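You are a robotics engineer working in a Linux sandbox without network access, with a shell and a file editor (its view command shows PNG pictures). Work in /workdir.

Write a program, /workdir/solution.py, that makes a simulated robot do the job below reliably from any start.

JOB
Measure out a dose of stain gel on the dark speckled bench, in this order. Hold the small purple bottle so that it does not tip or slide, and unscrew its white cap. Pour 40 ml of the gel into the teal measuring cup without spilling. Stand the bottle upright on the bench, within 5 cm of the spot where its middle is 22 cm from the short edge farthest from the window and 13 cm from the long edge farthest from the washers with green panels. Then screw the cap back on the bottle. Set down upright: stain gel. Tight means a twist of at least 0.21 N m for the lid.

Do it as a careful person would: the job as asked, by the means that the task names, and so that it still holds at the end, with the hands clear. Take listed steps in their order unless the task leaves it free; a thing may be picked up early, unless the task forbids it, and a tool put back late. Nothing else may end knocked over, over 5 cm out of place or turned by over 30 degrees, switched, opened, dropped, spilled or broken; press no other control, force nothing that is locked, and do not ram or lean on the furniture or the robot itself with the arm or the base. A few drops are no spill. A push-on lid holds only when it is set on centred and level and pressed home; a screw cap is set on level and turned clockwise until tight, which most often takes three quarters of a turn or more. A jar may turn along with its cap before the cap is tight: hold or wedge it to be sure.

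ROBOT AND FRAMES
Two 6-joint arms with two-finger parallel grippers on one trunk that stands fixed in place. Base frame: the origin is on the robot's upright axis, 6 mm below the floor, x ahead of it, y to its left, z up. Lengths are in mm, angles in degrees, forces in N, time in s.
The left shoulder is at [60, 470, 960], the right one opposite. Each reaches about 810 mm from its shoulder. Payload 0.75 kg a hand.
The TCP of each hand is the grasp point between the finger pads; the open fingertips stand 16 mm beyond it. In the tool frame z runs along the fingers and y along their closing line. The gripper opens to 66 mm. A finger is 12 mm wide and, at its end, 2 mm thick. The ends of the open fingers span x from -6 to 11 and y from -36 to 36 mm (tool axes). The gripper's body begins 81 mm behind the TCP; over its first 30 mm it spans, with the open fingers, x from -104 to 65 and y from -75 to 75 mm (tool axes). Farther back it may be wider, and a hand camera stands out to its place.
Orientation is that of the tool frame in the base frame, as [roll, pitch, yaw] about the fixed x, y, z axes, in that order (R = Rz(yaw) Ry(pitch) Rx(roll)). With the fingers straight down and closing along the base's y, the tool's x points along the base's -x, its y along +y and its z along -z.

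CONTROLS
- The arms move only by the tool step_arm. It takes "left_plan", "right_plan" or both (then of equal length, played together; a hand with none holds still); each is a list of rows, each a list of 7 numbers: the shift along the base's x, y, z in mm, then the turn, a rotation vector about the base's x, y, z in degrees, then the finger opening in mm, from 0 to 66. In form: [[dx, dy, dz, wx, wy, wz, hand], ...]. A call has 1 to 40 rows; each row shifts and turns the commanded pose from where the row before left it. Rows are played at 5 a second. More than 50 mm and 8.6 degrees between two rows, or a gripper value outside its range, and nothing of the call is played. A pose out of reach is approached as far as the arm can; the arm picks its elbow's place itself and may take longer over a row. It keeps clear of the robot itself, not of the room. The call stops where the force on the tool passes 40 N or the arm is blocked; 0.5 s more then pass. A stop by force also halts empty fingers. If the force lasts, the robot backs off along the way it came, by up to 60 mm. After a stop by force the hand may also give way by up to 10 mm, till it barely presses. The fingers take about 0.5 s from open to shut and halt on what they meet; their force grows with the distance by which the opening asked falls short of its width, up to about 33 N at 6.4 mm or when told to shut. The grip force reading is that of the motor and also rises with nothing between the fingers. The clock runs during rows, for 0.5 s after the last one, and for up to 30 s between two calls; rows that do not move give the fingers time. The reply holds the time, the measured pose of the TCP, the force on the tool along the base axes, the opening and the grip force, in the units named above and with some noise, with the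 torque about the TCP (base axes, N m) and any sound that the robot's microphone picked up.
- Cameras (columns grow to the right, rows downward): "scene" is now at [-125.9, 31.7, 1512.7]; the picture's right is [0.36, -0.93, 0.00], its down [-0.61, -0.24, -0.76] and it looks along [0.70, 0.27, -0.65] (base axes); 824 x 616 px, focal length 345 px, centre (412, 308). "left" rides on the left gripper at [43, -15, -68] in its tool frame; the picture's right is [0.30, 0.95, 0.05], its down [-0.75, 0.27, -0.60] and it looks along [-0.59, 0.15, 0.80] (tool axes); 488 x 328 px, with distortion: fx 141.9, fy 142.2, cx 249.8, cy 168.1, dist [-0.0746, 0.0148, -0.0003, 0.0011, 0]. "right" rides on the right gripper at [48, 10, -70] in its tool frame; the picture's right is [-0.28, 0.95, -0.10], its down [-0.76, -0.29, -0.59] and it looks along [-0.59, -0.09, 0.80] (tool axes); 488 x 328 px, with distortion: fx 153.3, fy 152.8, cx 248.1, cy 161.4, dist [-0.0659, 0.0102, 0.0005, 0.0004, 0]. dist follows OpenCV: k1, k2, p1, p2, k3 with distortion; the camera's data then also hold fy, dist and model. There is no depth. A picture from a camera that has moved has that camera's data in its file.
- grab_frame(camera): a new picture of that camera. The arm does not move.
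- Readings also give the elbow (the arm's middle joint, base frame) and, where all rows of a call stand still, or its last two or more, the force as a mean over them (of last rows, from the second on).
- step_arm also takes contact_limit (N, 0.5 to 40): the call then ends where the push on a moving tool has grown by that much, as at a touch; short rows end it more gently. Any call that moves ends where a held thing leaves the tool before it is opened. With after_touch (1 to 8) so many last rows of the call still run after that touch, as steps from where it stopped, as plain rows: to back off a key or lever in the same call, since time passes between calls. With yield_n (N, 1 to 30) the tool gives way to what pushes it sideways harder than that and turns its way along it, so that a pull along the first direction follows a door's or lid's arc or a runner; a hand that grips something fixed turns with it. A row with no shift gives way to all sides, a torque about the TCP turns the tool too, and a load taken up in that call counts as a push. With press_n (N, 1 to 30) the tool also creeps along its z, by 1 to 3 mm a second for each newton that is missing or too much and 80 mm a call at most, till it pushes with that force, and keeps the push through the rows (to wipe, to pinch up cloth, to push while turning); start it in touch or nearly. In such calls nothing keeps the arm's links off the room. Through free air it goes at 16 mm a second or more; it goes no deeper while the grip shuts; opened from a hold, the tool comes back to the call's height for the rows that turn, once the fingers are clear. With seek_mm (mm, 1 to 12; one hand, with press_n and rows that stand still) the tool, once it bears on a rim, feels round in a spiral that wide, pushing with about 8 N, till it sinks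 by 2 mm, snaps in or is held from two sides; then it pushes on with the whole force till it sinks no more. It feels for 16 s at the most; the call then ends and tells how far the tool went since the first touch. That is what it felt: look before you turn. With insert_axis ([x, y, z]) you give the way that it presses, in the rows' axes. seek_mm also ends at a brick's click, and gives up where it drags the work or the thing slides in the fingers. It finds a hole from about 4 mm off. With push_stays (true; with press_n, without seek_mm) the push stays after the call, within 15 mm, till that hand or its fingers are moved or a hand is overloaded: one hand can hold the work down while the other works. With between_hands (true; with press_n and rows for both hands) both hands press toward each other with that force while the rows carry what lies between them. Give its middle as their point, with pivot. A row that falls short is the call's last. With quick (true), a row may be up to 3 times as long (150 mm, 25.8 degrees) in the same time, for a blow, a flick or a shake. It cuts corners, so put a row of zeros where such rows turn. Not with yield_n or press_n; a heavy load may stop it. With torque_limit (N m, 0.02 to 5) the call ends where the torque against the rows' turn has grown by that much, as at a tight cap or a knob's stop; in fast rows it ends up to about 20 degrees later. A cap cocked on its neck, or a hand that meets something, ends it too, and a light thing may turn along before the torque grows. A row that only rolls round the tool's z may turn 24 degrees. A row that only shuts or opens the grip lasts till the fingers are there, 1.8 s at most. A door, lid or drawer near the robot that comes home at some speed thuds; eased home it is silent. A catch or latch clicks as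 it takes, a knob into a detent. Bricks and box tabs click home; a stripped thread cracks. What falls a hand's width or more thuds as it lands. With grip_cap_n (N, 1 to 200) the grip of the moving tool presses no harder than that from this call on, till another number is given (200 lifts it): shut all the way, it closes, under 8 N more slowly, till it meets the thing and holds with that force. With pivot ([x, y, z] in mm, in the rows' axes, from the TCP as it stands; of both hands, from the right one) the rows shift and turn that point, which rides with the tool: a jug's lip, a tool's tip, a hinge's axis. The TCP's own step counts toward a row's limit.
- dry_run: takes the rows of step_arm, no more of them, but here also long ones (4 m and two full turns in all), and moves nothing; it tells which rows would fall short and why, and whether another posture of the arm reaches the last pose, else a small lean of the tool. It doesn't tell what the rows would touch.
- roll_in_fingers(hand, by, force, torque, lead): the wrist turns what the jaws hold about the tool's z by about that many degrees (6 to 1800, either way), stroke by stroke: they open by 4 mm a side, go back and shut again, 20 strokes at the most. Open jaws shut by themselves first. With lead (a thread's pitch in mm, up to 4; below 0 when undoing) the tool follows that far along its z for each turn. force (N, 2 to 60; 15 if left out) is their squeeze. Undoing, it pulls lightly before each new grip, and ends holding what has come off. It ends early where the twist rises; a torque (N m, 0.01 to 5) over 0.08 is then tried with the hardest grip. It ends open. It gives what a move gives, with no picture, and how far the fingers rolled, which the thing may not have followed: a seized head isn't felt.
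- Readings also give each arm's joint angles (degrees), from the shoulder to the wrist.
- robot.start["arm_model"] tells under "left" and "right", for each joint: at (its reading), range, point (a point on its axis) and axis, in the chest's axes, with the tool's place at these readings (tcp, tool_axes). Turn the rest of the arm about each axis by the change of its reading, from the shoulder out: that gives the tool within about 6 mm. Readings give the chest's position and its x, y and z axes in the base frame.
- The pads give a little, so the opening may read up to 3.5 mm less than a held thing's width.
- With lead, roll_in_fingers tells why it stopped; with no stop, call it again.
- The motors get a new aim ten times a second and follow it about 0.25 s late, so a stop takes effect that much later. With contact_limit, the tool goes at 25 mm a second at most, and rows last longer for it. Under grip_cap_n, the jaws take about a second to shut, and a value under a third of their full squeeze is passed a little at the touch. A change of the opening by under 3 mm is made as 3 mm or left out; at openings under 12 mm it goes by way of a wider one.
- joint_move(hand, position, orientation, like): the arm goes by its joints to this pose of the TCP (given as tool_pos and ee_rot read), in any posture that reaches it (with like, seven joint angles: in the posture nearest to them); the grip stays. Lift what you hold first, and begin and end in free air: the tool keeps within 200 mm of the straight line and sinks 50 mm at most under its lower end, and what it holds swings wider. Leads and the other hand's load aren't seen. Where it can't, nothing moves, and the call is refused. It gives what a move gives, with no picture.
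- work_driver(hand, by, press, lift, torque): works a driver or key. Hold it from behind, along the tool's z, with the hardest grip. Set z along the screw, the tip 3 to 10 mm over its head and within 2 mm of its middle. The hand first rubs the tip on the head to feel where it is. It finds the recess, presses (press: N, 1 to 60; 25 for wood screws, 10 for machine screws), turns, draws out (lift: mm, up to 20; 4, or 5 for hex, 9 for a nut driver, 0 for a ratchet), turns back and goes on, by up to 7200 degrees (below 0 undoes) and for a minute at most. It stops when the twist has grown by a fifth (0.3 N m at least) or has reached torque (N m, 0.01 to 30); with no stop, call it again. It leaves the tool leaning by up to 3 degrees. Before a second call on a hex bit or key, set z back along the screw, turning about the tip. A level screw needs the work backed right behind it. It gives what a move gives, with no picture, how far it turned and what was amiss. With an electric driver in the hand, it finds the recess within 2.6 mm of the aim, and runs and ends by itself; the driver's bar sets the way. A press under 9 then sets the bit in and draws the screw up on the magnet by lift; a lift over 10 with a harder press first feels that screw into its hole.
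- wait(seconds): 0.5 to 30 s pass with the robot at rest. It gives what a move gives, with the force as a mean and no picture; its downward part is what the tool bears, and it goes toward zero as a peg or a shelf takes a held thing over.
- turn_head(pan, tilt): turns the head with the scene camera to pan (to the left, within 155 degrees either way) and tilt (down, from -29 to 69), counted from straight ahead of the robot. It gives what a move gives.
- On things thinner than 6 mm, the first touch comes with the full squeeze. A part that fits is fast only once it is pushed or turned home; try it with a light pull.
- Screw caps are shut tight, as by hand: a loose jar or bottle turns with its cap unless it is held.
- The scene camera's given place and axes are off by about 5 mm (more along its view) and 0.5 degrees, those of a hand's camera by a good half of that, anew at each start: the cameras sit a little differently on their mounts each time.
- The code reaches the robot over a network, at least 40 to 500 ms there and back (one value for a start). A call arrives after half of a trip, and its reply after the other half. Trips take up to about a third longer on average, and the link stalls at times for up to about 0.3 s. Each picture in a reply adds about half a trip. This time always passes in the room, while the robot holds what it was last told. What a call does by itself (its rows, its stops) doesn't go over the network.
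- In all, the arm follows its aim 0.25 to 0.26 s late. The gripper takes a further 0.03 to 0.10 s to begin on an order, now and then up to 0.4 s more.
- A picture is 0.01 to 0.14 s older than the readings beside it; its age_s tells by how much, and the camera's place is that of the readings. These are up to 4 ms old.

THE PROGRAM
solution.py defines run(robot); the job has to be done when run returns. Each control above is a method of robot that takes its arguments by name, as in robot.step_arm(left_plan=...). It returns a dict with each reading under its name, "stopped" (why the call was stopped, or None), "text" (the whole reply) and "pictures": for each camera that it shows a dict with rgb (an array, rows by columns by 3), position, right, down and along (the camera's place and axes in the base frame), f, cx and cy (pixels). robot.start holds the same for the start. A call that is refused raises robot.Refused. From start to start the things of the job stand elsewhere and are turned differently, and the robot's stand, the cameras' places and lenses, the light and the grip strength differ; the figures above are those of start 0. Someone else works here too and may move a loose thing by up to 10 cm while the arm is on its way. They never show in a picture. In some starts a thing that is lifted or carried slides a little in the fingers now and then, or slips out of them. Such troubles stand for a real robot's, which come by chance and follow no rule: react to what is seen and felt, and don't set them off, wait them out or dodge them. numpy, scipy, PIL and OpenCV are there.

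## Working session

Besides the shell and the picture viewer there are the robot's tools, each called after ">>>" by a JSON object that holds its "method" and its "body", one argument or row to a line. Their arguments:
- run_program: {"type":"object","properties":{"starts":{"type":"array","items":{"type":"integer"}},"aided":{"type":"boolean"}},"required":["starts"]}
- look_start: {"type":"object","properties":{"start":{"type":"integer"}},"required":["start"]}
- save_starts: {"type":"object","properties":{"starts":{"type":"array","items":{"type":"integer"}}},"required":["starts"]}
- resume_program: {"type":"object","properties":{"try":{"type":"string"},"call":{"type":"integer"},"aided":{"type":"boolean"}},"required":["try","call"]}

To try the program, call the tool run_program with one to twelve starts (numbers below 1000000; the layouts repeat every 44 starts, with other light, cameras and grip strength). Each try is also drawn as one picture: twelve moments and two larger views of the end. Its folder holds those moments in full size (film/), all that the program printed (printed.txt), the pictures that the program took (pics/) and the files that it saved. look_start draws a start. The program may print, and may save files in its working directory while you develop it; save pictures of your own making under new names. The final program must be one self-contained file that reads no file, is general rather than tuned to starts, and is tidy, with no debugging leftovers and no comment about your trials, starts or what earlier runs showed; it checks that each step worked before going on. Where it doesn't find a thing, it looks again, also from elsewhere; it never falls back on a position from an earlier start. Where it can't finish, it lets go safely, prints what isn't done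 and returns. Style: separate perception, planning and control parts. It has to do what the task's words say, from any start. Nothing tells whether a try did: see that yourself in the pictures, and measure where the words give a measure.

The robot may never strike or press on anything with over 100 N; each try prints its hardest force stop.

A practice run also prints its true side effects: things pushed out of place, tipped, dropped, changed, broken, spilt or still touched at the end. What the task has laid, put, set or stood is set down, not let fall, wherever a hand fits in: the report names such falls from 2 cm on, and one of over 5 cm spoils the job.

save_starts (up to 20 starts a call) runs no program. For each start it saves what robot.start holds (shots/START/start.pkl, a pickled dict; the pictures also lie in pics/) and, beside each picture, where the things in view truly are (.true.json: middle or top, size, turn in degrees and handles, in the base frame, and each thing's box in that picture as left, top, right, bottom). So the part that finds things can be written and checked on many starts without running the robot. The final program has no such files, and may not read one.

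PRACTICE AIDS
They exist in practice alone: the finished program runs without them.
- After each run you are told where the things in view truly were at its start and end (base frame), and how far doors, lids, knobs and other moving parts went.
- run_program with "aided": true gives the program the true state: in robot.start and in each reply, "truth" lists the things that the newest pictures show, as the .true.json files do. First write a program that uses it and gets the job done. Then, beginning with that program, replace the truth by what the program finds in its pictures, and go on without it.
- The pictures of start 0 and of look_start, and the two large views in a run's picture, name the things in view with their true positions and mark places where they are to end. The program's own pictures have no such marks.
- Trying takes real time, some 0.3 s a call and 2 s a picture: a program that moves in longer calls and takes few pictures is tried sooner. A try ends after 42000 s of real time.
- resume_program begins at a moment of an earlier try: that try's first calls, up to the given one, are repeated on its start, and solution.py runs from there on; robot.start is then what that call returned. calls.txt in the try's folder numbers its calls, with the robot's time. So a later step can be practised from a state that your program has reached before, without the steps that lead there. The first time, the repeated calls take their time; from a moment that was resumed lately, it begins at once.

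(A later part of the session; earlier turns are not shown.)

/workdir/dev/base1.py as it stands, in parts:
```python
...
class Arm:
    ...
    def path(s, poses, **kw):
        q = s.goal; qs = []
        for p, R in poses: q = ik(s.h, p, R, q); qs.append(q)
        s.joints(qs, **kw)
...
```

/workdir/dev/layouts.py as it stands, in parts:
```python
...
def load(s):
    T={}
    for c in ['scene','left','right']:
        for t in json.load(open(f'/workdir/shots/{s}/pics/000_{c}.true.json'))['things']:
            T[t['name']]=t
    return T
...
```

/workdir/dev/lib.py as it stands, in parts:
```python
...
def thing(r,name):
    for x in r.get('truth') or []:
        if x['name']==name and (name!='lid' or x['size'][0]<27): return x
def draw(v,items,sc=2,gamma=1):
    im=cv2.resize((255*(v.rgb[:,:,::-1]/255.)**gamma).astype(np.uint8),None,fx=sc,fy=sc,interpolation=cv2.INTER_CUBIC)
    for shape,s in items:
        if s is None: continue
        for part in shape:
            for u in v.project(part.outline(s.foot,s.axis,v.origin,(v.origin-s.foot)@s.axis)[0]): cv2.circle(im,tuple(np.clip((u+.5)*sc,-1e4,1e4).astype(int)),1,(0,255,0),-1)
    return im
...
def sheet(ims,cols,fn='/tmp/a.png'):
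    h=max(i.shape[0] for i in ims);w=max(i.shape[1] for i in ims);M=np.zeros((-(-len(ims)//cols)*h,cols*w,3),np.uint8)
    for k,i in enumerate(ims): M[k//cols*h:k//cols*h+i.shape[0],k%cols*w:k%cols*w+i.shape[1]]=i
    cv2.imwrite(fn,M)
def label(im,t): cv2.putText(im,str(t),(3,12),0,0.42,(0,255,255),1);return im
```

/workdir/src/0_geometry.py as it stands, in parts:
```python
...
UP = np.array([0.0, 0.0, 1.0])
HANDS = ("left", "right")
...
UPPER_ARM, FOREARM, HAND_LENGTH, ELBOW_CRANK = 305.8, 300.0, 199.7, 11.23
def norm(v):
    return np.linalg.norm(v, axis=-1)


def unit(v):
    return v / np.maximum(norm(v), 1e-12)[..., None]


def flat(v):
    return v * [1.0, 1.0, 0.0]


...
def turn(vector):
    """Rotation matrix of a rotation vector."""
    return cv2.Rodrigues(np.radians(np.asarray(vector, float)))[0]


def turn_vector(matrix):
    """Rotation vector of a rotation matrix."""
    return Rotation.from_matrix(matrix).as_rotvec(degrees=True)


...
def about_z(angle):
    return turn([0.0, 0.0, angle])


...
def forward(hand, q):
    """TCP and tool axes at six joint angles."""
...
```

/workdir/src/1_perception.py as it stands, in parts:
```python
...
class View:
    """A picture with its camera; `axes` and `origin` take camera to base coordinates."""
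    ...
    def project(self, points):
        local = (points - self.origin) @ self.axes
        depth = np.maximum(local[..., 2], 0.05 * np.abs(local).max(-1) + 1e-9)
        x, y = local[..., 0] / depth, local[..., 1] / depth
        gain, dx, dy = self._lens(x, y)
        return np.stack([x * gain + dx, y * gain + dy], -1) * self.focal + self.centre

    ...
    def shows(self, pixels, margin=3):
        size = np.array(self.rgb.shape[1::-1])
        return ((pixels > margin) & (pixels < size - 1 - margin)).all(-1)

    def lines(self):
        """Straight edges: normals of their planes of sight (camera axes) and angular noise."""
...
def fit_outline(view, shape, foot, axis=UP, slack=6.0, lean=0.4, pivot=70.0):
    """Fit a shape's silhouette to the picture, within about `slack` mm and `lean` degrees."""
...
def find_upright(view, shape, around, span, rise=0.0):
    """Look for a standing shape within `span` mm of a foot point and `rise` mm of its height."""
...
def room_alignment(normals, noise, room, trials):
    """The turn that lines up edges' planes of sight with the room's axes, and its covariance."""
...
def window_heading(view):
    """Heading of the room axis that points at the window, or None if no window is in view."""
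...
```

```bash
cd /workdir && cat > src/2_survey.py <<'EOF'


class Survey:
    """Joint offsets, camera mounts, room heading and bench height that suit the pictures best."""

    def __init__(self):
        self.slots, self.clues = {}, {}
        self.state, self.guess, self.doubt = np.zeros((3, 0))
        for hand in HANDS:
            self.declare(hand, np.zeros(12), [2.0] * 3 + [0.25] * 3 + [1.5, 1.0, 1.0, 4.0, 2.5, 5.0])
        self.declare("scene", np.zeros(6), [4.0, 4.0, 7.0] + [0.4] * 3)
        self.declare("heading", [0.0], [360.0])
        self.declare("height", [BENCH_HEIGHT], [30.0])

    def declare(self, name, guess, doubt):
        self.slots[name] = len(self.state) + np.arange(len(guess))
        self.state, self.guess = np.append(self.state, guess), np.append(self.guess, guess)
        self.doubt = np.append(self.doubt, doubt)

    def __getitem__(self, name):
        return self.state[self.slots[name]]

    def __setitem__(self, name, value):
        self.state[self.slots[name]] = value

    @property
    def room(self):
        return about_z(self["heading"][0])

    @property
    def height(self):
        return self["height"][0]

    def offsets(self, hand):
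        return self[hand][6:]

    @staticmethod
    def camera(view, errors):
        origin, axes = view.mount
        origin, axes = origin + axes @ errors[:3], axes @ turn(errors[3:6])
        if view.joints is None:
            return origin, axes
        tcp, tool = forward(view.name, view.joints + errors[6:12])
        return tcp + tool @ origin, tool @ axes

    def correct(self, view):
        view.origin, view.axes = self.camera(view, self[view.name])
        return view

    def _note(self, key, names, miss, spread):
        whiten = np.linalg.inv(np.linalg.cholesky(spread))
        self.clues[key] = np.concatenate([self.slots[name] for name in names]), lambda x: whiten @ miss(x)

    def note_lines(self, view, doubt):
        """Use the room's straight edges in a view whose axes are known to about `doubt` degrees."""
        trials = np.random.default_rng(0).normal(size=(int(100 + 20 * doubt ** 3), 3)) * doubt
        normals, noise = self.correct(view).lines()
        correction, spread = room_alignment(normals @ view.axes.T, noise, self.room, trials)
        seen = self.room.T @ correction @ view.axes

        def miss(x):
            return turn_vector(about_z(x[-1]) @ seen @ self.camera(view, x)[1].T)

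        self._note((view, "lines"), [view.name, "heading"], miss, 4 * spread + np.diag([0.3, 0.3, 0.7]) ** 2)

    def note_thing(self, view, name, sighting):
        """Use a sighting of a thing on the bench; sightings under one name are of one place."""
        if name not in self.slots:
            self.declare(name, sighting.foot[:2], [100.0, 100.0])
        seen = (sighting.foot - view.origin) @ view.axes

        def miss(x):
            origin, axes = self.camera(view, x)
            return origin + axes @ seen - x[-3:]

        self._note((view, name), [view.name, name, "height"], miss, 4 * sighting.spread + np.eye(3))

    def solve(self):
        for _ in range(3):
            linear = []
            for index, miss in self.clues.values():
                x = self.state[index]
                now = miss(x)
                slopes = np.zeros((3, len(self.state)))
                slopes[:, index] = np.transpose([(miss(x + d) - now) / 0.01 for d in 0.01 * np.eye(len(x))])
                linear.append((now, slopes))
            misses, slopes = (np.array(column) for column in zip(*linear))
            step = np.zeros(len(self.state))
            for _ in range(15):
                trust = 1 / (1 + norm(misses + slopes @ step) ** 2 / 6)
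                information = np.einsum("c,cki,ckj->ij", trust, slopes, slopes) + np.diag(self.doubt ** -2.0)
                pull = (self.guess - self.state) / self.doubt ** 2 - np.einsum("c,cki,ck->i", trust, slopes, misses)
                step = np.linalg.solve(information, pull)
            self.state = self.state + step
EOF
cat >> src/0_geometry.py <<'EOF'
EOF
sed -i 's/^UPPER_ARM, FOREARM, HAND_LENGTH, ELBOW_CRANK = .*/&\nBENCH_HEIGHT = 880.0  # only where the search for the true height begins/' src/0_geometry.py
cat > dev/t_survey.py <<'EOF'
from lib import *
np.set_printoptions(precision=2)
sub=eval(sys.argv[1]) if len(sys.argv)>1 else range(17)
for s in (0,6,26):
    log=pickle.load(open(f'../runs/008_start{s}/log.pkl','rb'));t=time.time()
    S=Survey();V=[];cnt={}
    for tag,cam,r,rd in log:
        v=View(cam,r['pictures'][cam],rd);v.r=r;v.tag=tag;cnt[cam,tag]=cnt.get((cam,tag),-1)+1
        if tag!='cal' or cnt[cam,tag] in sub: V.append(v)
    S['heading']=window_heading(V[0])
    for doubt in (5,1):
        for v in V: S.note_lines(v,doubt if v.name!='scene' else .5)
        S.solve()
    last={}
    for v in V:
        if v.tag=='home': continue
        S.correct(v)
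        for nm,shape,h in (('stain gel bottle',SHUT_BOTTLE,64),('measuring cup',CUP,37.5)):
            T=thing(v.r,nm)
            if not T or (nm[0]=='m' and len(sys.argv)>2 and v.name!='scene'): continue
            P=np.array(T['centre'])-h*UP
            f=find_upright(v,shape,P,36,12)
            if f and f.score>.4: S.note_thing(v,(nm,tuple(P)),f)
    S.solve()
    print(s,f'{time.time()-t:.1f}s')
    for k in S.slots: print('  ',k if isinstance(k,str) else (k[0],np.array(k[1])),S[k])
    for cam in ('left','right','scene'):
      for kind in ('lines','stain gel bottle','measuring cup'):
        R=np.array([m(S.state[i]) for (v,n),(i,m) in S.clues.items() if v.name==cam and (n==kind or n[0]==kind)])
        if len(R): print('    ',cam,kind,norm(R).round(1))
EOF
cd dev && python t_survey.py
```

```text
0 8.6s
   left [ 1.37  0.26  1.27  0.06  0.22  0.16  0.86 -0.15  0.23 -2.12  0.51  5.48]
   right [-1.27  1.54 -0.59  0.06  0.    0.03 -0.19 -0.06  0.06  0.33  0.94 -1.53]
   scene [ 0.44  3.   -3.56 -0.25  0.36 -0.06]
   heading [-3.59]
   height [886.59]
   ('stain gel bottle', array([497., -44., 886.])) [495.   -43.42]
   ('measuring cup', array([635. , -12. , 885.5])) [633.85 -11.13]
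     left lines [0.5 1.5 0.2 0.9 0.9 0.4 0.3 0.5 1.4 0.8 0.4 2.4 1.  0.6 0.4 0.7 0.6 0.9]
     left stain gel bottle [0.2 0.3 2.  0.3 0.5 0.8 2.4 0.2 0.7 0.5 1.1 0.6 0.3 1.  0.5 2.1 0.2]
     left measuring cup [ 1.   0.8 16.   0.7  0.4  0.4 11.8  0.3  0.5  1.1  3.2  0.5  0.7  0.8]
     right lines [0.4 1.7 1.5 0.4 0.4 0.4 1.  0.9 0.3 0.1 0.6 0.9 0.1 0.7 0.4 0.5 0.2 0.6]
     right stain gel bottle [ 0.7  1.   1.   1.4  0.6 11.8  1.3  0.6  0.9  0.2  1.2  0.9  0.3  8.6]
     right measuring cup [0.6 1.2 1.3 0.9 3.2 2.6 0.2 0.6 3.1 0.5 0.6 0.4 1.  0.5]
     scene lines [0.3 0.4]
     scene stain gel bottle [0.3 0.3]
     scene measuring cup [0.9 0.8]
6 9.3s
   left [-2.61 -1.73 -1.76 -0.05 -0.15 -0.04 -0.87  0.14  0.08  1.9   0.14  6.94]
   right [ 1.82  1.22  1.13  0.05  0.01 -0.03 -0.09 -0.27  0.11 -0.28  1.66 -3.5 ]
   scene [-0.48  1.11 -1.64  0.19  0.36 -0.03]
   heading [-1.12]
   height [872.4]
   ('stain gel bottle', array([459.,  78., 871.])) [456.56  76.11]
   ('measuring cup', array([666. ,  71. , 871.5])) [663.88  67.87]
     left lines [0.4 2.2 0.3 0.8 0.5 0.5 1.7 0.7 2.4 0.3 0.8 0.6 0.4 0.2 0.9 0.6 1.6 0.7]
     left stain gel bottle [ 0.6  0.9  0.6  0.8  1.1  0.4 15.8 31.1  0.6  0.7  0.6  1.1  0.8  0.8  0.4  0.8]
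     left measuring cup [0.9 0.8 0.3 0.5 0.5 0.8 0.5 1.2 3.8 0.4 0.4 0.4]
     right lines [1.  1.7 2.  1.9 0.8 2.1 1.1 0.7 0.6 0.5 0.9 0.2 0.4 1.  0.5 0.8 0.5 0.6]
     right stain gel bottle [0.7 0.9 0.7 0.3 1.1 0.6 0.5 0.3 0.3 3.2 1.7 1. ]
     right measuring cup [1.3 0.3 0.9 0.3 0.2 1.  6.6 1.3 1.8 0.7 0.8 0.7 9.  0.5 0.6]
     scene lines [0.9 0.9]
     scene stain gel bottle [1.  1.4]
     scene measuring cup [1.4 1.2]
26 8.0s
   left [ 1.23 -0.15 -3.18 -0.08 -0.02 -0.03 -1.42 -0.43 -0.    3.18 -2.21  1.45]
   right [-0.17  0.85 -1.17  0.11 -0.17 -0.16 -2.61 -0.59 -0.29  5.97  1.27 -1.52]
   scene [ 2.8   0.54 -0.25  0.    0.32  0.01]
   heading [-4.38]
   height [872.23]
   ('stain gel bottle', array([412.,  75., 870.])) [419.23  74.04]
   ('measuring cup', array([ 641. , -136. ,  870.5])) [ 650.62 -140.93]
     left lines [0.7 0.4 1.3 1.  1.1 0.6 0.6 0.4 0.6 1.6 0.2 1.  0.6 0.5 0.5 0.6 0.8 1.2]
     left stain gel bottle [7.3 0.9 1.8 2.  0.5 1.3 0.6 1.  0.9 3.  1.  5.8 0.3 2.5 4.1]
     left measuring cup [1.  1.  0.9 4.1 1.1 1.1]
     right lines [1.4 0.7 1.4 1.2 0.5 0.4 1.2 2.2 0.6 3.9 1.1 1.1 0.6 0.6 0.1 0.6 0.8 0.9]
     right stain gel bottle [0.4 0.9 1.1 0.6 0.4 0.7 1.7 0.6 0.7]
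     right measuring cup [5.1 1.2 1.4 5.2 1.7 4.8]
     scene lines [0.9 0.9]
     scene stain gel bottle [0.9 0.9]
     scene measuring cup [0.7 0.7]
```

```bash
cd /workdir/dev && cat > a7.py <<'EOF'
from lib import *
from scipy.optimize import least_squares
import os
np.set_printoptions(precision=2)
if not os.path.exists('/tmp/obs.pkl'):
  OBS={}
  for s in (0,6,26):
    log=pickle.load(open(f'../runs/008_start{s}/log.pkl','rb'))
    S=Survey();V=[]
    for tag,cam,r,rd in log:
        v=View(cam,r['pictures'][cam],rd);v.r=r;v.tag=tag;V.append(v)
    S['heading']=window_heading(V[0])
    for doubt in (5,1):
        for v in V: S.note_lines(v,doubt if v.name!='scene' else .5)
        S.solve()
    for v in V:
        if v.name=='scene': continue
        S.correct(v);n,no=v.lines();c,sp=room_alignment(n@v.axes.T,no,S.room,np.random.default_rng(0).normal(size=(100,3)))
        o=dict(q=v.joints,mount=v.mount,seen=S.room.T@c@v.axes,sp=sp,things=[],yaw=S['heading'][0])
        for nm,shape,h in (('stain gel bottle',SHUT_BOTTLE,64),('measuring cup',CUP,37.5)):
            T=thing(v.r,nm)
            if not T or v.tag=='home': continue
            P=np.array(T['centre'])-h*UP
            f=find_upright(v,shape,P,36,12)
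            if f and f.score>.4: o['things'].append((nm,P,(f.foot-v.origin)@v.axes,f.spread,f.score))
        OBS.setdefault((s,v.name),[]).append(o)
  pickle.dump(OBS,open('/tmp/obs.pkl','wb'))
OBS=pickle.load(open('/tmp/obs.pkl','rb'))
for (s,h),O in OBS.items():
  for mode in ('base','shift','gain'):
    sig=np.r_[[2]*3,[.25]*3,1.5,1,1,4,2.5,5,1,[5 if mode=='shift' else .001]*3,[2 if mode=='gain' else .001]*6]
    def cam(x,o):
        p,R=forward(h,o['q']*(1+x[16:22]/100)+x[6:12]);m,M=o['mount'];return p+x[13:16]+R@(m+M@x[:3]),R@M@turn(x[3:6])
    def res(x):
        r=[x/sig]
        for o in O:
            p,R=cam(x,o);r.append(np.linalg.solve(np.linalg.cholesky(4*o['sp']+np.diag([.2,.2,.5])**2),turn_vector(about_z(x[12]+o['yaw'])@o['seen']@R.T)))
            for nm,P,c,sp,sc in o['things']: r.append(np.linalg.solve(np.linalg.cholesky(4*sp+.5*np.eye(3)),p+R@c-P))
        return np.concatenate(r)
    f=least_squares(res,np.zeros(22),loss='cauchy',f_scale=2,x_scale=sig);x=f.x
    print(s,h,mode,round(f.cost,1),x[:13],x[13:16] if mode=='shift' else x[16:] if mode=='gain' else '')
    if mode=='base' and s==26:
        for o in O:
            p,R=cam(x,o);print('    ',o['q'].round(0),turn_vector(about_z(x[12]+o['yaw'])@o['seen']@R.T),*[f'{nm[0]} {(p+R@c-P).round(1)} {sc:.2f}' for nm,P,c,sp,sc in o['things']])
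EOF
python a7.py
```

```text
0 left base 53.0 [ 1.48 -0.25  2.04  0.13  0.2   0.13  0.95  0.06 -0.01 -2.13  0.57  5.46  0.14] 
0 left shift 51.6 [ 1.16  0.46  1.36  0.16  0.28  0.17  0.76 -0.27  0.25 -2.13  0.53  5.44  0.02] [ 2.98  0.09 -1.93]
0 left gain 52.5 [ 1.47 -0.14  1.88  0.13  0.21  0.13  0.97  0.19  0.17 -2.13  0.46  5.46  0.15] [ 0.04 -0.39 -0.2  -0.08 -0.22 -0.01]
0 right base 46.6 [-1.59  1.65 -0.41  0.09  0.05  0.07 -0.34  0.16 -0.09  0.31  0.89 -1.52 -0.36] 
0 right shift 45.8 [-1.35  1.86 -1.13  0.04  0.02  0.04 -0.18  0.14  0.01  0.33  0.87 -1.51 -0.26] [ 2.1  -0.52  0.52]
0 right gain 46.2 [-1.62  1.4  -0.01  0.1   0.06  0.07 -0.43  0.06 -0.13  0.32  0.82 -1.53 -0.36] [ 0.21  0.17  0.12 -0.09 -0.1   0.01]
6 left base 66.4 [-2.63 -2.02 -2.04 -0.14 -0.14 -0.03 -0.56  0.37 -0.05  1.9   0.12  7.01 -0.2 ] 
6 left shift 64.9 [-2.47 -1.38 -2.19 -0.04 -0.19 -0.08 -0.4   0.04  0.16  1.94  0.11  6.99 -0.13] [-0.12 -2.08 -1.83]
6 left gain 65.1 [-2.55 -2.64 -1.23 -0.13 -0.14 -0.04 -0.14  0.26 -0.11  1.88 -0.06  7.01 -0.17] [ 0.93 -0.14  0.22  0.18 -0.04  0.03]
6 right base 46.9 [ 1.2  -0.21  3.09  0.06  0.18  0.08 -0.14 -0.06 -0.16 -0.36  1.8  -3.52 -0.8 ] 
6 right shift 42.8 [ 1.71  0.86  0.95  0.    0.06  0.01  0.17 -0.47  0.35 -0.32  1.7  -3.51 -0.6 ] [ 5.74  0.91 -1.27]
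6 right gain 44.1 [ 1.22  0.29  2.93  0.12  0.17  0.07 -0.1   0.06 -0.24 -0.28  1.53 -3.59 -0.79] [-0.02  0.01  0.04 -0.42 -0.37 -0.17]
26 left base 62.5 [ 0.19  1.17 -6.46 -0.38  0.13  0.12 -1.89 -0.38  0.38  3.06 -2.46  1.42 -0.8 ] 
     [-48.   2. 144.   0. -51.   0.] [-0.06 -0.04 -1.  ] s [ 15.5 -11.    6. ] 0.52
     [-65.  11. 131. -47. -56.  28.] [ 0.04  0.21 -0.16] s [-1.3  0.4 -0.8] 0.53 m [ 9.2 -6.9 -0. ] 0.45
     [-73.  18. 119. -71. -66.  41.] [-0.2   0.28 -1.32]
     [-61.  10. 131. -37. -52.  22.] [ 0.26  0.24 -0.63] s [-3.1  0.4 -1.2] 0.53 m [ 7.5 -8.1 -0. ] 0.53
     [-49.   7. 135.  -1. -47.   0.] [-0.03  0.19  0.97] s [-3.3  2.8 -1.3] 0.64
     [-36.  10. 132.  36. -52. -23.] [ 0.04 -0.17 -0.16] s [ 0.8 -0.3  0.3] 0.62
     [-24.  18. 119.  70. -66. -41.] [ 0.32 -0.41 -0.2 ] s [-0.5  1.5  0.4] 0.60 m [ 1.3 -5.9 -0.3] 0.57
     [-32.   9. 128.  53. -48. -34.] [ 0.16 -0.43  0.3 ] s [-0.   0.5  0.2] 0.64
     [-48.   3. 132.  -0. -29.   1.] [0.07 0.09 0.86] s [ 2.2 -1.2  0.9] 0.48
     [-48.  -4. 156.  -0. -62.  -0.] [ 0.43 -0.13 -1.15] s [-2.9  4.3 -1.3] 0.74
     [-47.  -1. 137.   4. -36.  42.] [ 0.21 -0.06  0.45] s [  9.6 -12.9   1.2] 0.58
     [-47.  -3. 136.   4. -32.  87.] [-0.1  -0.42  0.32] s [ 0.5  0.8 -1. ] 0.61 m [ 24.9 -29.9  -7.9] 0.43
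     [-67.   4. 130. -57. -49.  99.] [0.01 0.18 0.93] s [ 19.1 -11.6   0. ] 0.46
     [-49.  -1. 136.  -4. -32. -43.] [-0.28 -0.19 -0.25] m [ 5.7 -7.  -2.9] 0.65
     [-49.  -2. 136.  -3. -33. -88.] [-0.19 -0.62 -0.03] s [0.1 0.5 0.6] 0.40 m [ 4.4 -5.9 -4.7] 0.67
     [-30.   4. 131.  57. -49. -98.] [-0.35 -0.33  0.56] s [ 1.6 -2.  -0.3] 0.44
     [-47.   1. 143.   4. -48.  -2.] [-0.13  0.11  0.  ] s [11.6 -8.1  3.5] 0.49
     [-10. -25. 130.  -1. -20.   1.] [ 0.58 -0.48 -0.56]
26 left shift 49.9 [ 0.94 -0.54 -3.11 -0.15  0.02  0.01 -1.2  -0.11 -0.26  3.12 -2.25  1.47 -0.29] [-9.95  0.89 -1.61]
26 left gain 57.1 [ 0.19 -1.13 -4.01 -0.49  0.14  0.13 -1.22 -1.    0.27  3.01 -2.55  1.46 -0.67] [ 1.4   0.78  0.51  0.59 -0.36 -0.03]
26 right base 43.3 [-0.53  2.16 -3.52  0.03 -0.18 -0.15 -2.03 -0.38 -0.23  6.04  1.18 -1.51 -0.73] 
     [ 57.  19. 118.  -0. -40.   0.] [ 0.34 -0.11  1.03] s [ 0.4 -0.2 -0.4] 0.44 m [27.4 -3.7  0.5] 0.49
     [ 45.  27. 104. -48. -45.  35.] [ 0.2  -0.04 -0.91] s [ 0.  -2.  -0.8] 0.58
     [ 39.  34.  91. -72. -58.  52.] [ 0.6  -0.42 -0.48]
     [ 48.  26. 104. -38. -40.  28.] [ 0.3  -0.36  0.68] s [-0.5 -2.4 -0.8] 0.65
     [ 57.  24. 107.  -0. -36.  -1.] [-0.07 -0.13  0.31] s [-0.5 -0.5 -1. ] 0.45
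     [ 66.  25. 105.  38. -41. -29.] [ 0.11  0.12 -0.43]
     [ 75.  34.  90.  72. -57. -54.] [0.46 0.2  0.63] m [ 7.6 -3.8 -0.8] 0.46
     [ 69.  26. 100.  57. -39. -44.] [-0.02  0.32 -2.59] m [ 7.2 -3.2 -2. ] 0.42
     [ 57.  21. 104.   0. -20.   1.] [ 0.11 -0.07 -1.06] s [-0.4 -0.1  0. ] 0.41
     [ 57.  12. 131.  -1. -53.   1.] [ 0.21 -0.37  3.53] m [22.   0.1 -0.9] 0.49
     [ 58.  17. 111.   5. -28.  40.] [ 0.11 -0.27  0.83]
     [ 58.  17. 109.   4. -25.  87.] [ 0.17 -0.41  0.65] s [-0.2  1.   0.6] 0.54 m [ 3.2 -2.4 -2.6] 0.57
     [ 44.  21. 104. -60. -40. 108.] [ 0.24 -0.17 -0.08] s [0.9 1.9 0.7] 0.43
     [ 56.  17. 109.  -9. -23. -38.] [-0.2  -0.02 -0.02] s [-0.4 -0.8  0.2] 0.41
     [ 57.  16. 109.  -4. -26. -86.] [ 0.13 -0.18 -0.46]
     [  70.   21.  104.   60.  -40. -108.] [ 0.03 -0.09  0.27]
     [ 58.  17. 117.   4. -39.  -2.] [ 0.06  0.16 -1.11] s [-0.9 -1.2 -0.6] 0.53 m [29.5 -3.9 -1.2] 0.50
     [ 11. -25. 129.   2. -19.  -2.] [ 0.04  0.2  -0.1 ]
26 right shift 39.8 [-0.12  1.18 -1.47  0.14 -0.23 -0.21 -2.01 -0.75 -0.17  5.97  1.26 -1.48 -0.71] [-0.94 -2.09 -3.18]
26 right gain 40.7 [-0.66  1.1  -2.29  0.02 -0.17 -0.14 -2.68 -0.55 -0.24  6.    0.89 -1.5  -0.72] [ 1.19 -0.36  0.36  0.23 -0.21 -0.17]
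```

```bash
cd /workdir/dev && cat > a8.py <<'EOF'
from lib import *
s=int(sys.argv[1]);idx=eval(sys.argv[2])
log=pickle.load(open(f'../runs/008_start{s}/log.pkl','rb'))
S=Survey();V=[]
for tag,cam,r,rd in log:
    v=View(cam,r['pictures'][cam],rd);v.r=r;v.tag=tag;V.append(v)
S['heading']=window_heading(V[0])
for doubt in (5,1):
    for v in V: S.note_lines(v,doubt if v.name!='scene' else .5)
    S.solve()
ims=[]
for k in idx:
    v=S.correct(V[k]);it=[]
    for nm,shape,h in (('stain gel bottle',SHUT_BOTTLE,64),('measuring cup',CUP,37.5)):
        T=thing(v.r,nm)
        if T: it.append((shape,find_upright(v,shape,np.array(T['centre'])-h*UP,36,12)))
    ims.append(label(draw(v,it,1.5),f"{k} {[f and round(f.score,2) for _,f in it]}"))
sheet(ims,2)
EOF
python a8.py 26 "[1,2,3,13,20,25]"
```

```text
(no output)
```

View /tmp/a.png

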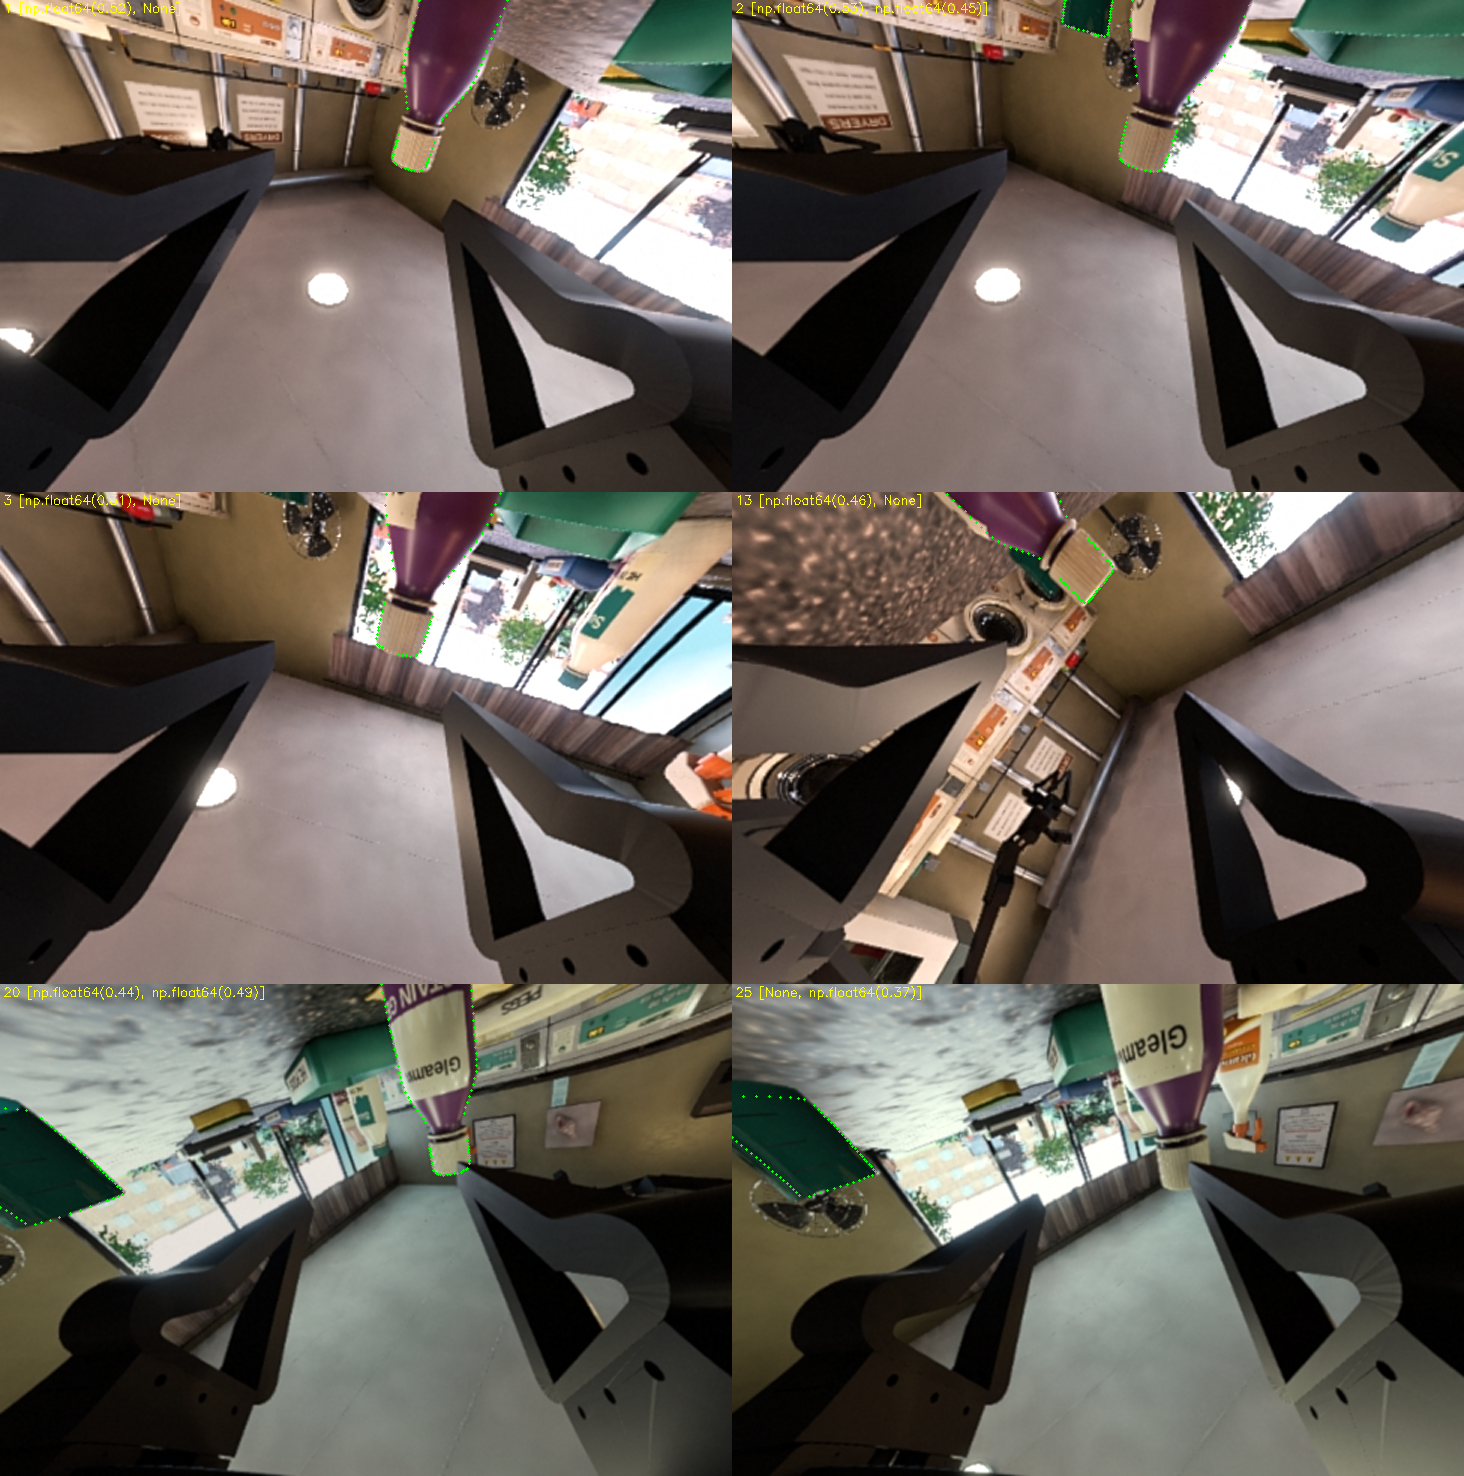

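```bash
cd /workdir/dev && cat > mkset.py <<'EOF'
# calibrated views (with truth landmarks) as a test set for the outline fit
from lib import *
out=[]
for s in (0,6,26):
    log=pickle.load(open(f'../runs/008_start{s}/log.pkl','rb'))
    S=Survey();V=[]
    for tag,cam,r,rd in log:
        v=View(cam,r['pictures'][cam],rd);v.r=r;v.rd=rd;v.tag=tag;V.append(v)
    S['heading']=window_heading(V[0])
    for doubt in (5,1):
        for v in V: S.note_lines(v,doubt if v.name!='scene' else .5)
        S.solve()
    for it in range(3):
      for v in V:
        if v.tag=='home': continue
        S.correct(v);v.T={}
        for nm,shape,h in (('stain gel bottle',SHUT_BOTTLE,64),('measuring cup',CUP,37.5)):
            T=thing(v.r,nm)
            if not T: continue
            P=np.array(T['centre'])-h*UP;key=(nm,tuple(P))
            if key not in S.slots: S.declare(key,P[:2],[.4,.4])
            P=np.r_[S[key],S.height if it else P[2]];v.T[nm]=P
            f=find_upright(v,shape,P,36,12) if it==0 else fit_outline(v,shape,P,slack=3)
            if f and f.score>.4: S.note_thing(v,key,f)
      S.solve()
    print(s,S['left'],S['right'],S['scene'],S.height)
    for v in V:
        if v.tag!='home': S.correct(v);out.append((s,v.name,v.r['pictures'][v.name],v.rd,v.origin,v.axes,v.T))
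pickle.dump(out,open('/tmp/set1.pkl','wb'))
EOF
python mkset.py
cat > prof.py <<'EOF'
# rectified mean edge image of the bottle / cup in (radius, height)
from lib import *
D=pickle.load(open('/tmp/set1.pkl','rb'));ims=[]
for nm,shape,H,W in (('stain gel bottle',SHUT_BOTTLE,140,28),('measuring cup',CUP,85,40)):
  acc=0;cnt=0;ex=[]
  for s,name,pic,rd,o,R,T in D:
    if name=='scene' or nm not in T: continue
    v=View(name,pic,rd);v.origin,v.axes=o,R;f=fit_outline(v,shape,T[nm],slack=1.5)
    d=norm(flat(o-f.foot));near=unit(flat(o-f.foot));side=np.cross(UP,near)
    if d>260: continue
    r,z=np.meshgrid(np.arange(-W,W,.125),np.arange(H,-5,-.125));c=np.abs(r)/d
    X=f.foot+z[...,None]*UP+(np.abs(r)*c)[...,None]*near+(r*np.sqrt(1-c*c))[...,None]*side
    u=v.project(X);im=cv2.remap(v.rgb.astype(np.float32),u.astype(np.float32),None,cv2.INTER_CUBIC);ok=v.shows(u)
    g=norm(cv2.Sobel(np.log(np.clip(im,0,255)+15),-1,1,0,ksize=3));acc=acc+np.minimum(g,1.)*ok;cnt=cnt+ok;ex.append((d,im))
  m=acc/(cnt+1e-9);ims.append(np.repeat((255*m/m.max()).astype(np.uint8)[...,None],3,2))
  sym=cv2.GaussianBlur(m[:,int(W*8):][:,:-1]+m[:,1:int(W*8)+1][:,::-1][:,:-1],(0,0),1.5)
  print(nm,[(zz,float(40+np.argmax(sym[int((H-zz)*8),40:]))/8) for zz in range(0,H-5,2)])
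  ex.sort(key=lambda e:e[0]);ims+=[np.clip(e[1][...,::-1],0,255).astype(np.uint8) for e in ex[3:12:8]][:2 if H>100 else 0]
cv2.imwrite('/tmp/a.png',np.hstack([cv2.copyMakeBorder(i,ims[0].shape[0]-i.shape[0],0,0,0,0) for i in ims]))
EOF
python prof.py
```

```text
0 [ 1.5 -0.7  2.5  0.   0.2  0.2  0.9 -0.1  0.1 -2.1  0.6  5.4] [-1.2  1.3 -0.1  0.1  0.   0.  -0.3  0.  -0.1  0.3  1.  -1.5] [ 0.7  2.5  0.5 -0.2  0.4 -0. ] 886.2221259149017
6 [-2.2 -2.2 -1.2 -0.1 -0.2 -0.1 -0.6  0.1  0.1  1.9  0.2  7. ] [ 1.4  0.   2.6  0.1  0.2  0.1 -0.1 -0.1 -0.1 -0.3  1.8 -3.5] [-0.6  0.9 -2.   0.2  0.2 -0.1] 871.7843967243232
26 [-0.2  0.7 -3.2 -0.   0.2  0.1 -1.7 -0.9  0.6  3.3 -2.3  1.3] [-0.3  1.5 -2.3  0.1 -0.2 -0.1 -2.1 -0.8 -0.   6.1  1.2 -1.5] [ 2.9  2.5 -0.1 -0.2  0.2 -0.1] 873.027508108008
stain gel bottle [(0, 21.75), (2, 21.875), (4, 22.0), (6, 22.0), (8, 22.0), (10, 22.0), (12, 22.0), (14, 21.875), (16, 22.0), (18, 22.0), (20, 22.125), (22, 21.875), (24, 22.0), (26, 22.0), (28, 22.0), (30, 21.75), (32, 22.0), (34, 21.75), (36, 22.0), (38, 22.0), (40, 22.125), (42, 22.25), (44, 22.25), (46, 22.25), (48, 22.25), (50, 22.25), (52, 22.25), (54, 22.25), (56, 22.125), (58, 22.125), (60, 22.125), (62, 22.25), (64, 22.125), (66, 22.125), (68, 22.125), (70, 22.125), (72, 22.125), (74, 22.0), (76, 21.5), (78, 21.0), (80, 20.125), (82, 19.125), (84, 18.125), (86, 17.125), (88, 16.25), (90, 15.125), (92, 14.125), (94, 13.25), (96, 12.125), (98, 10.375), (100, 10.0), (102, 9.5), (104, 12.0), (106, 12.875), (108, 10.25), (110, 11.875), (112, 13.125), (114, 13.25), (116, 13.125), (118, 13.25), (120, 13.25), (122, 13.25), (124, 13.25), (126, 13.25), (128, 13.25), (130, 13.125), (132, 12.5), (134, 11.375)]
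measuring cup [(0, 26.375), (2, 26.5), (4, 26.5), (6, 26.625), (8, 26.75), (10, 26.875), (12, 27.125), (14, 27.125), (16, 27.25), (18, 27.5), (20, 27.625), (22, 27.875), (24, 27.875), (26, 28.0), (28, 28.375), (30, 28.375), (32, 28.625), (34, 28.875), (36, 28.875), (38, 29.125), (40, 29.375), (42, 29.25), (44, 29.5), (46, 29.625), (48, 29.875), (50, 30.0), (52, 30.125), (54, 30.5), (56, 30.5), (58, 30.375), (60, 30.375), (62, 30.25), (64, 30.75), (66, 31.0), (68, 31.0), (70, 31.0), (72, 30.875), (74, 29.875), (76, 29.25), (78, 29.125)]
```

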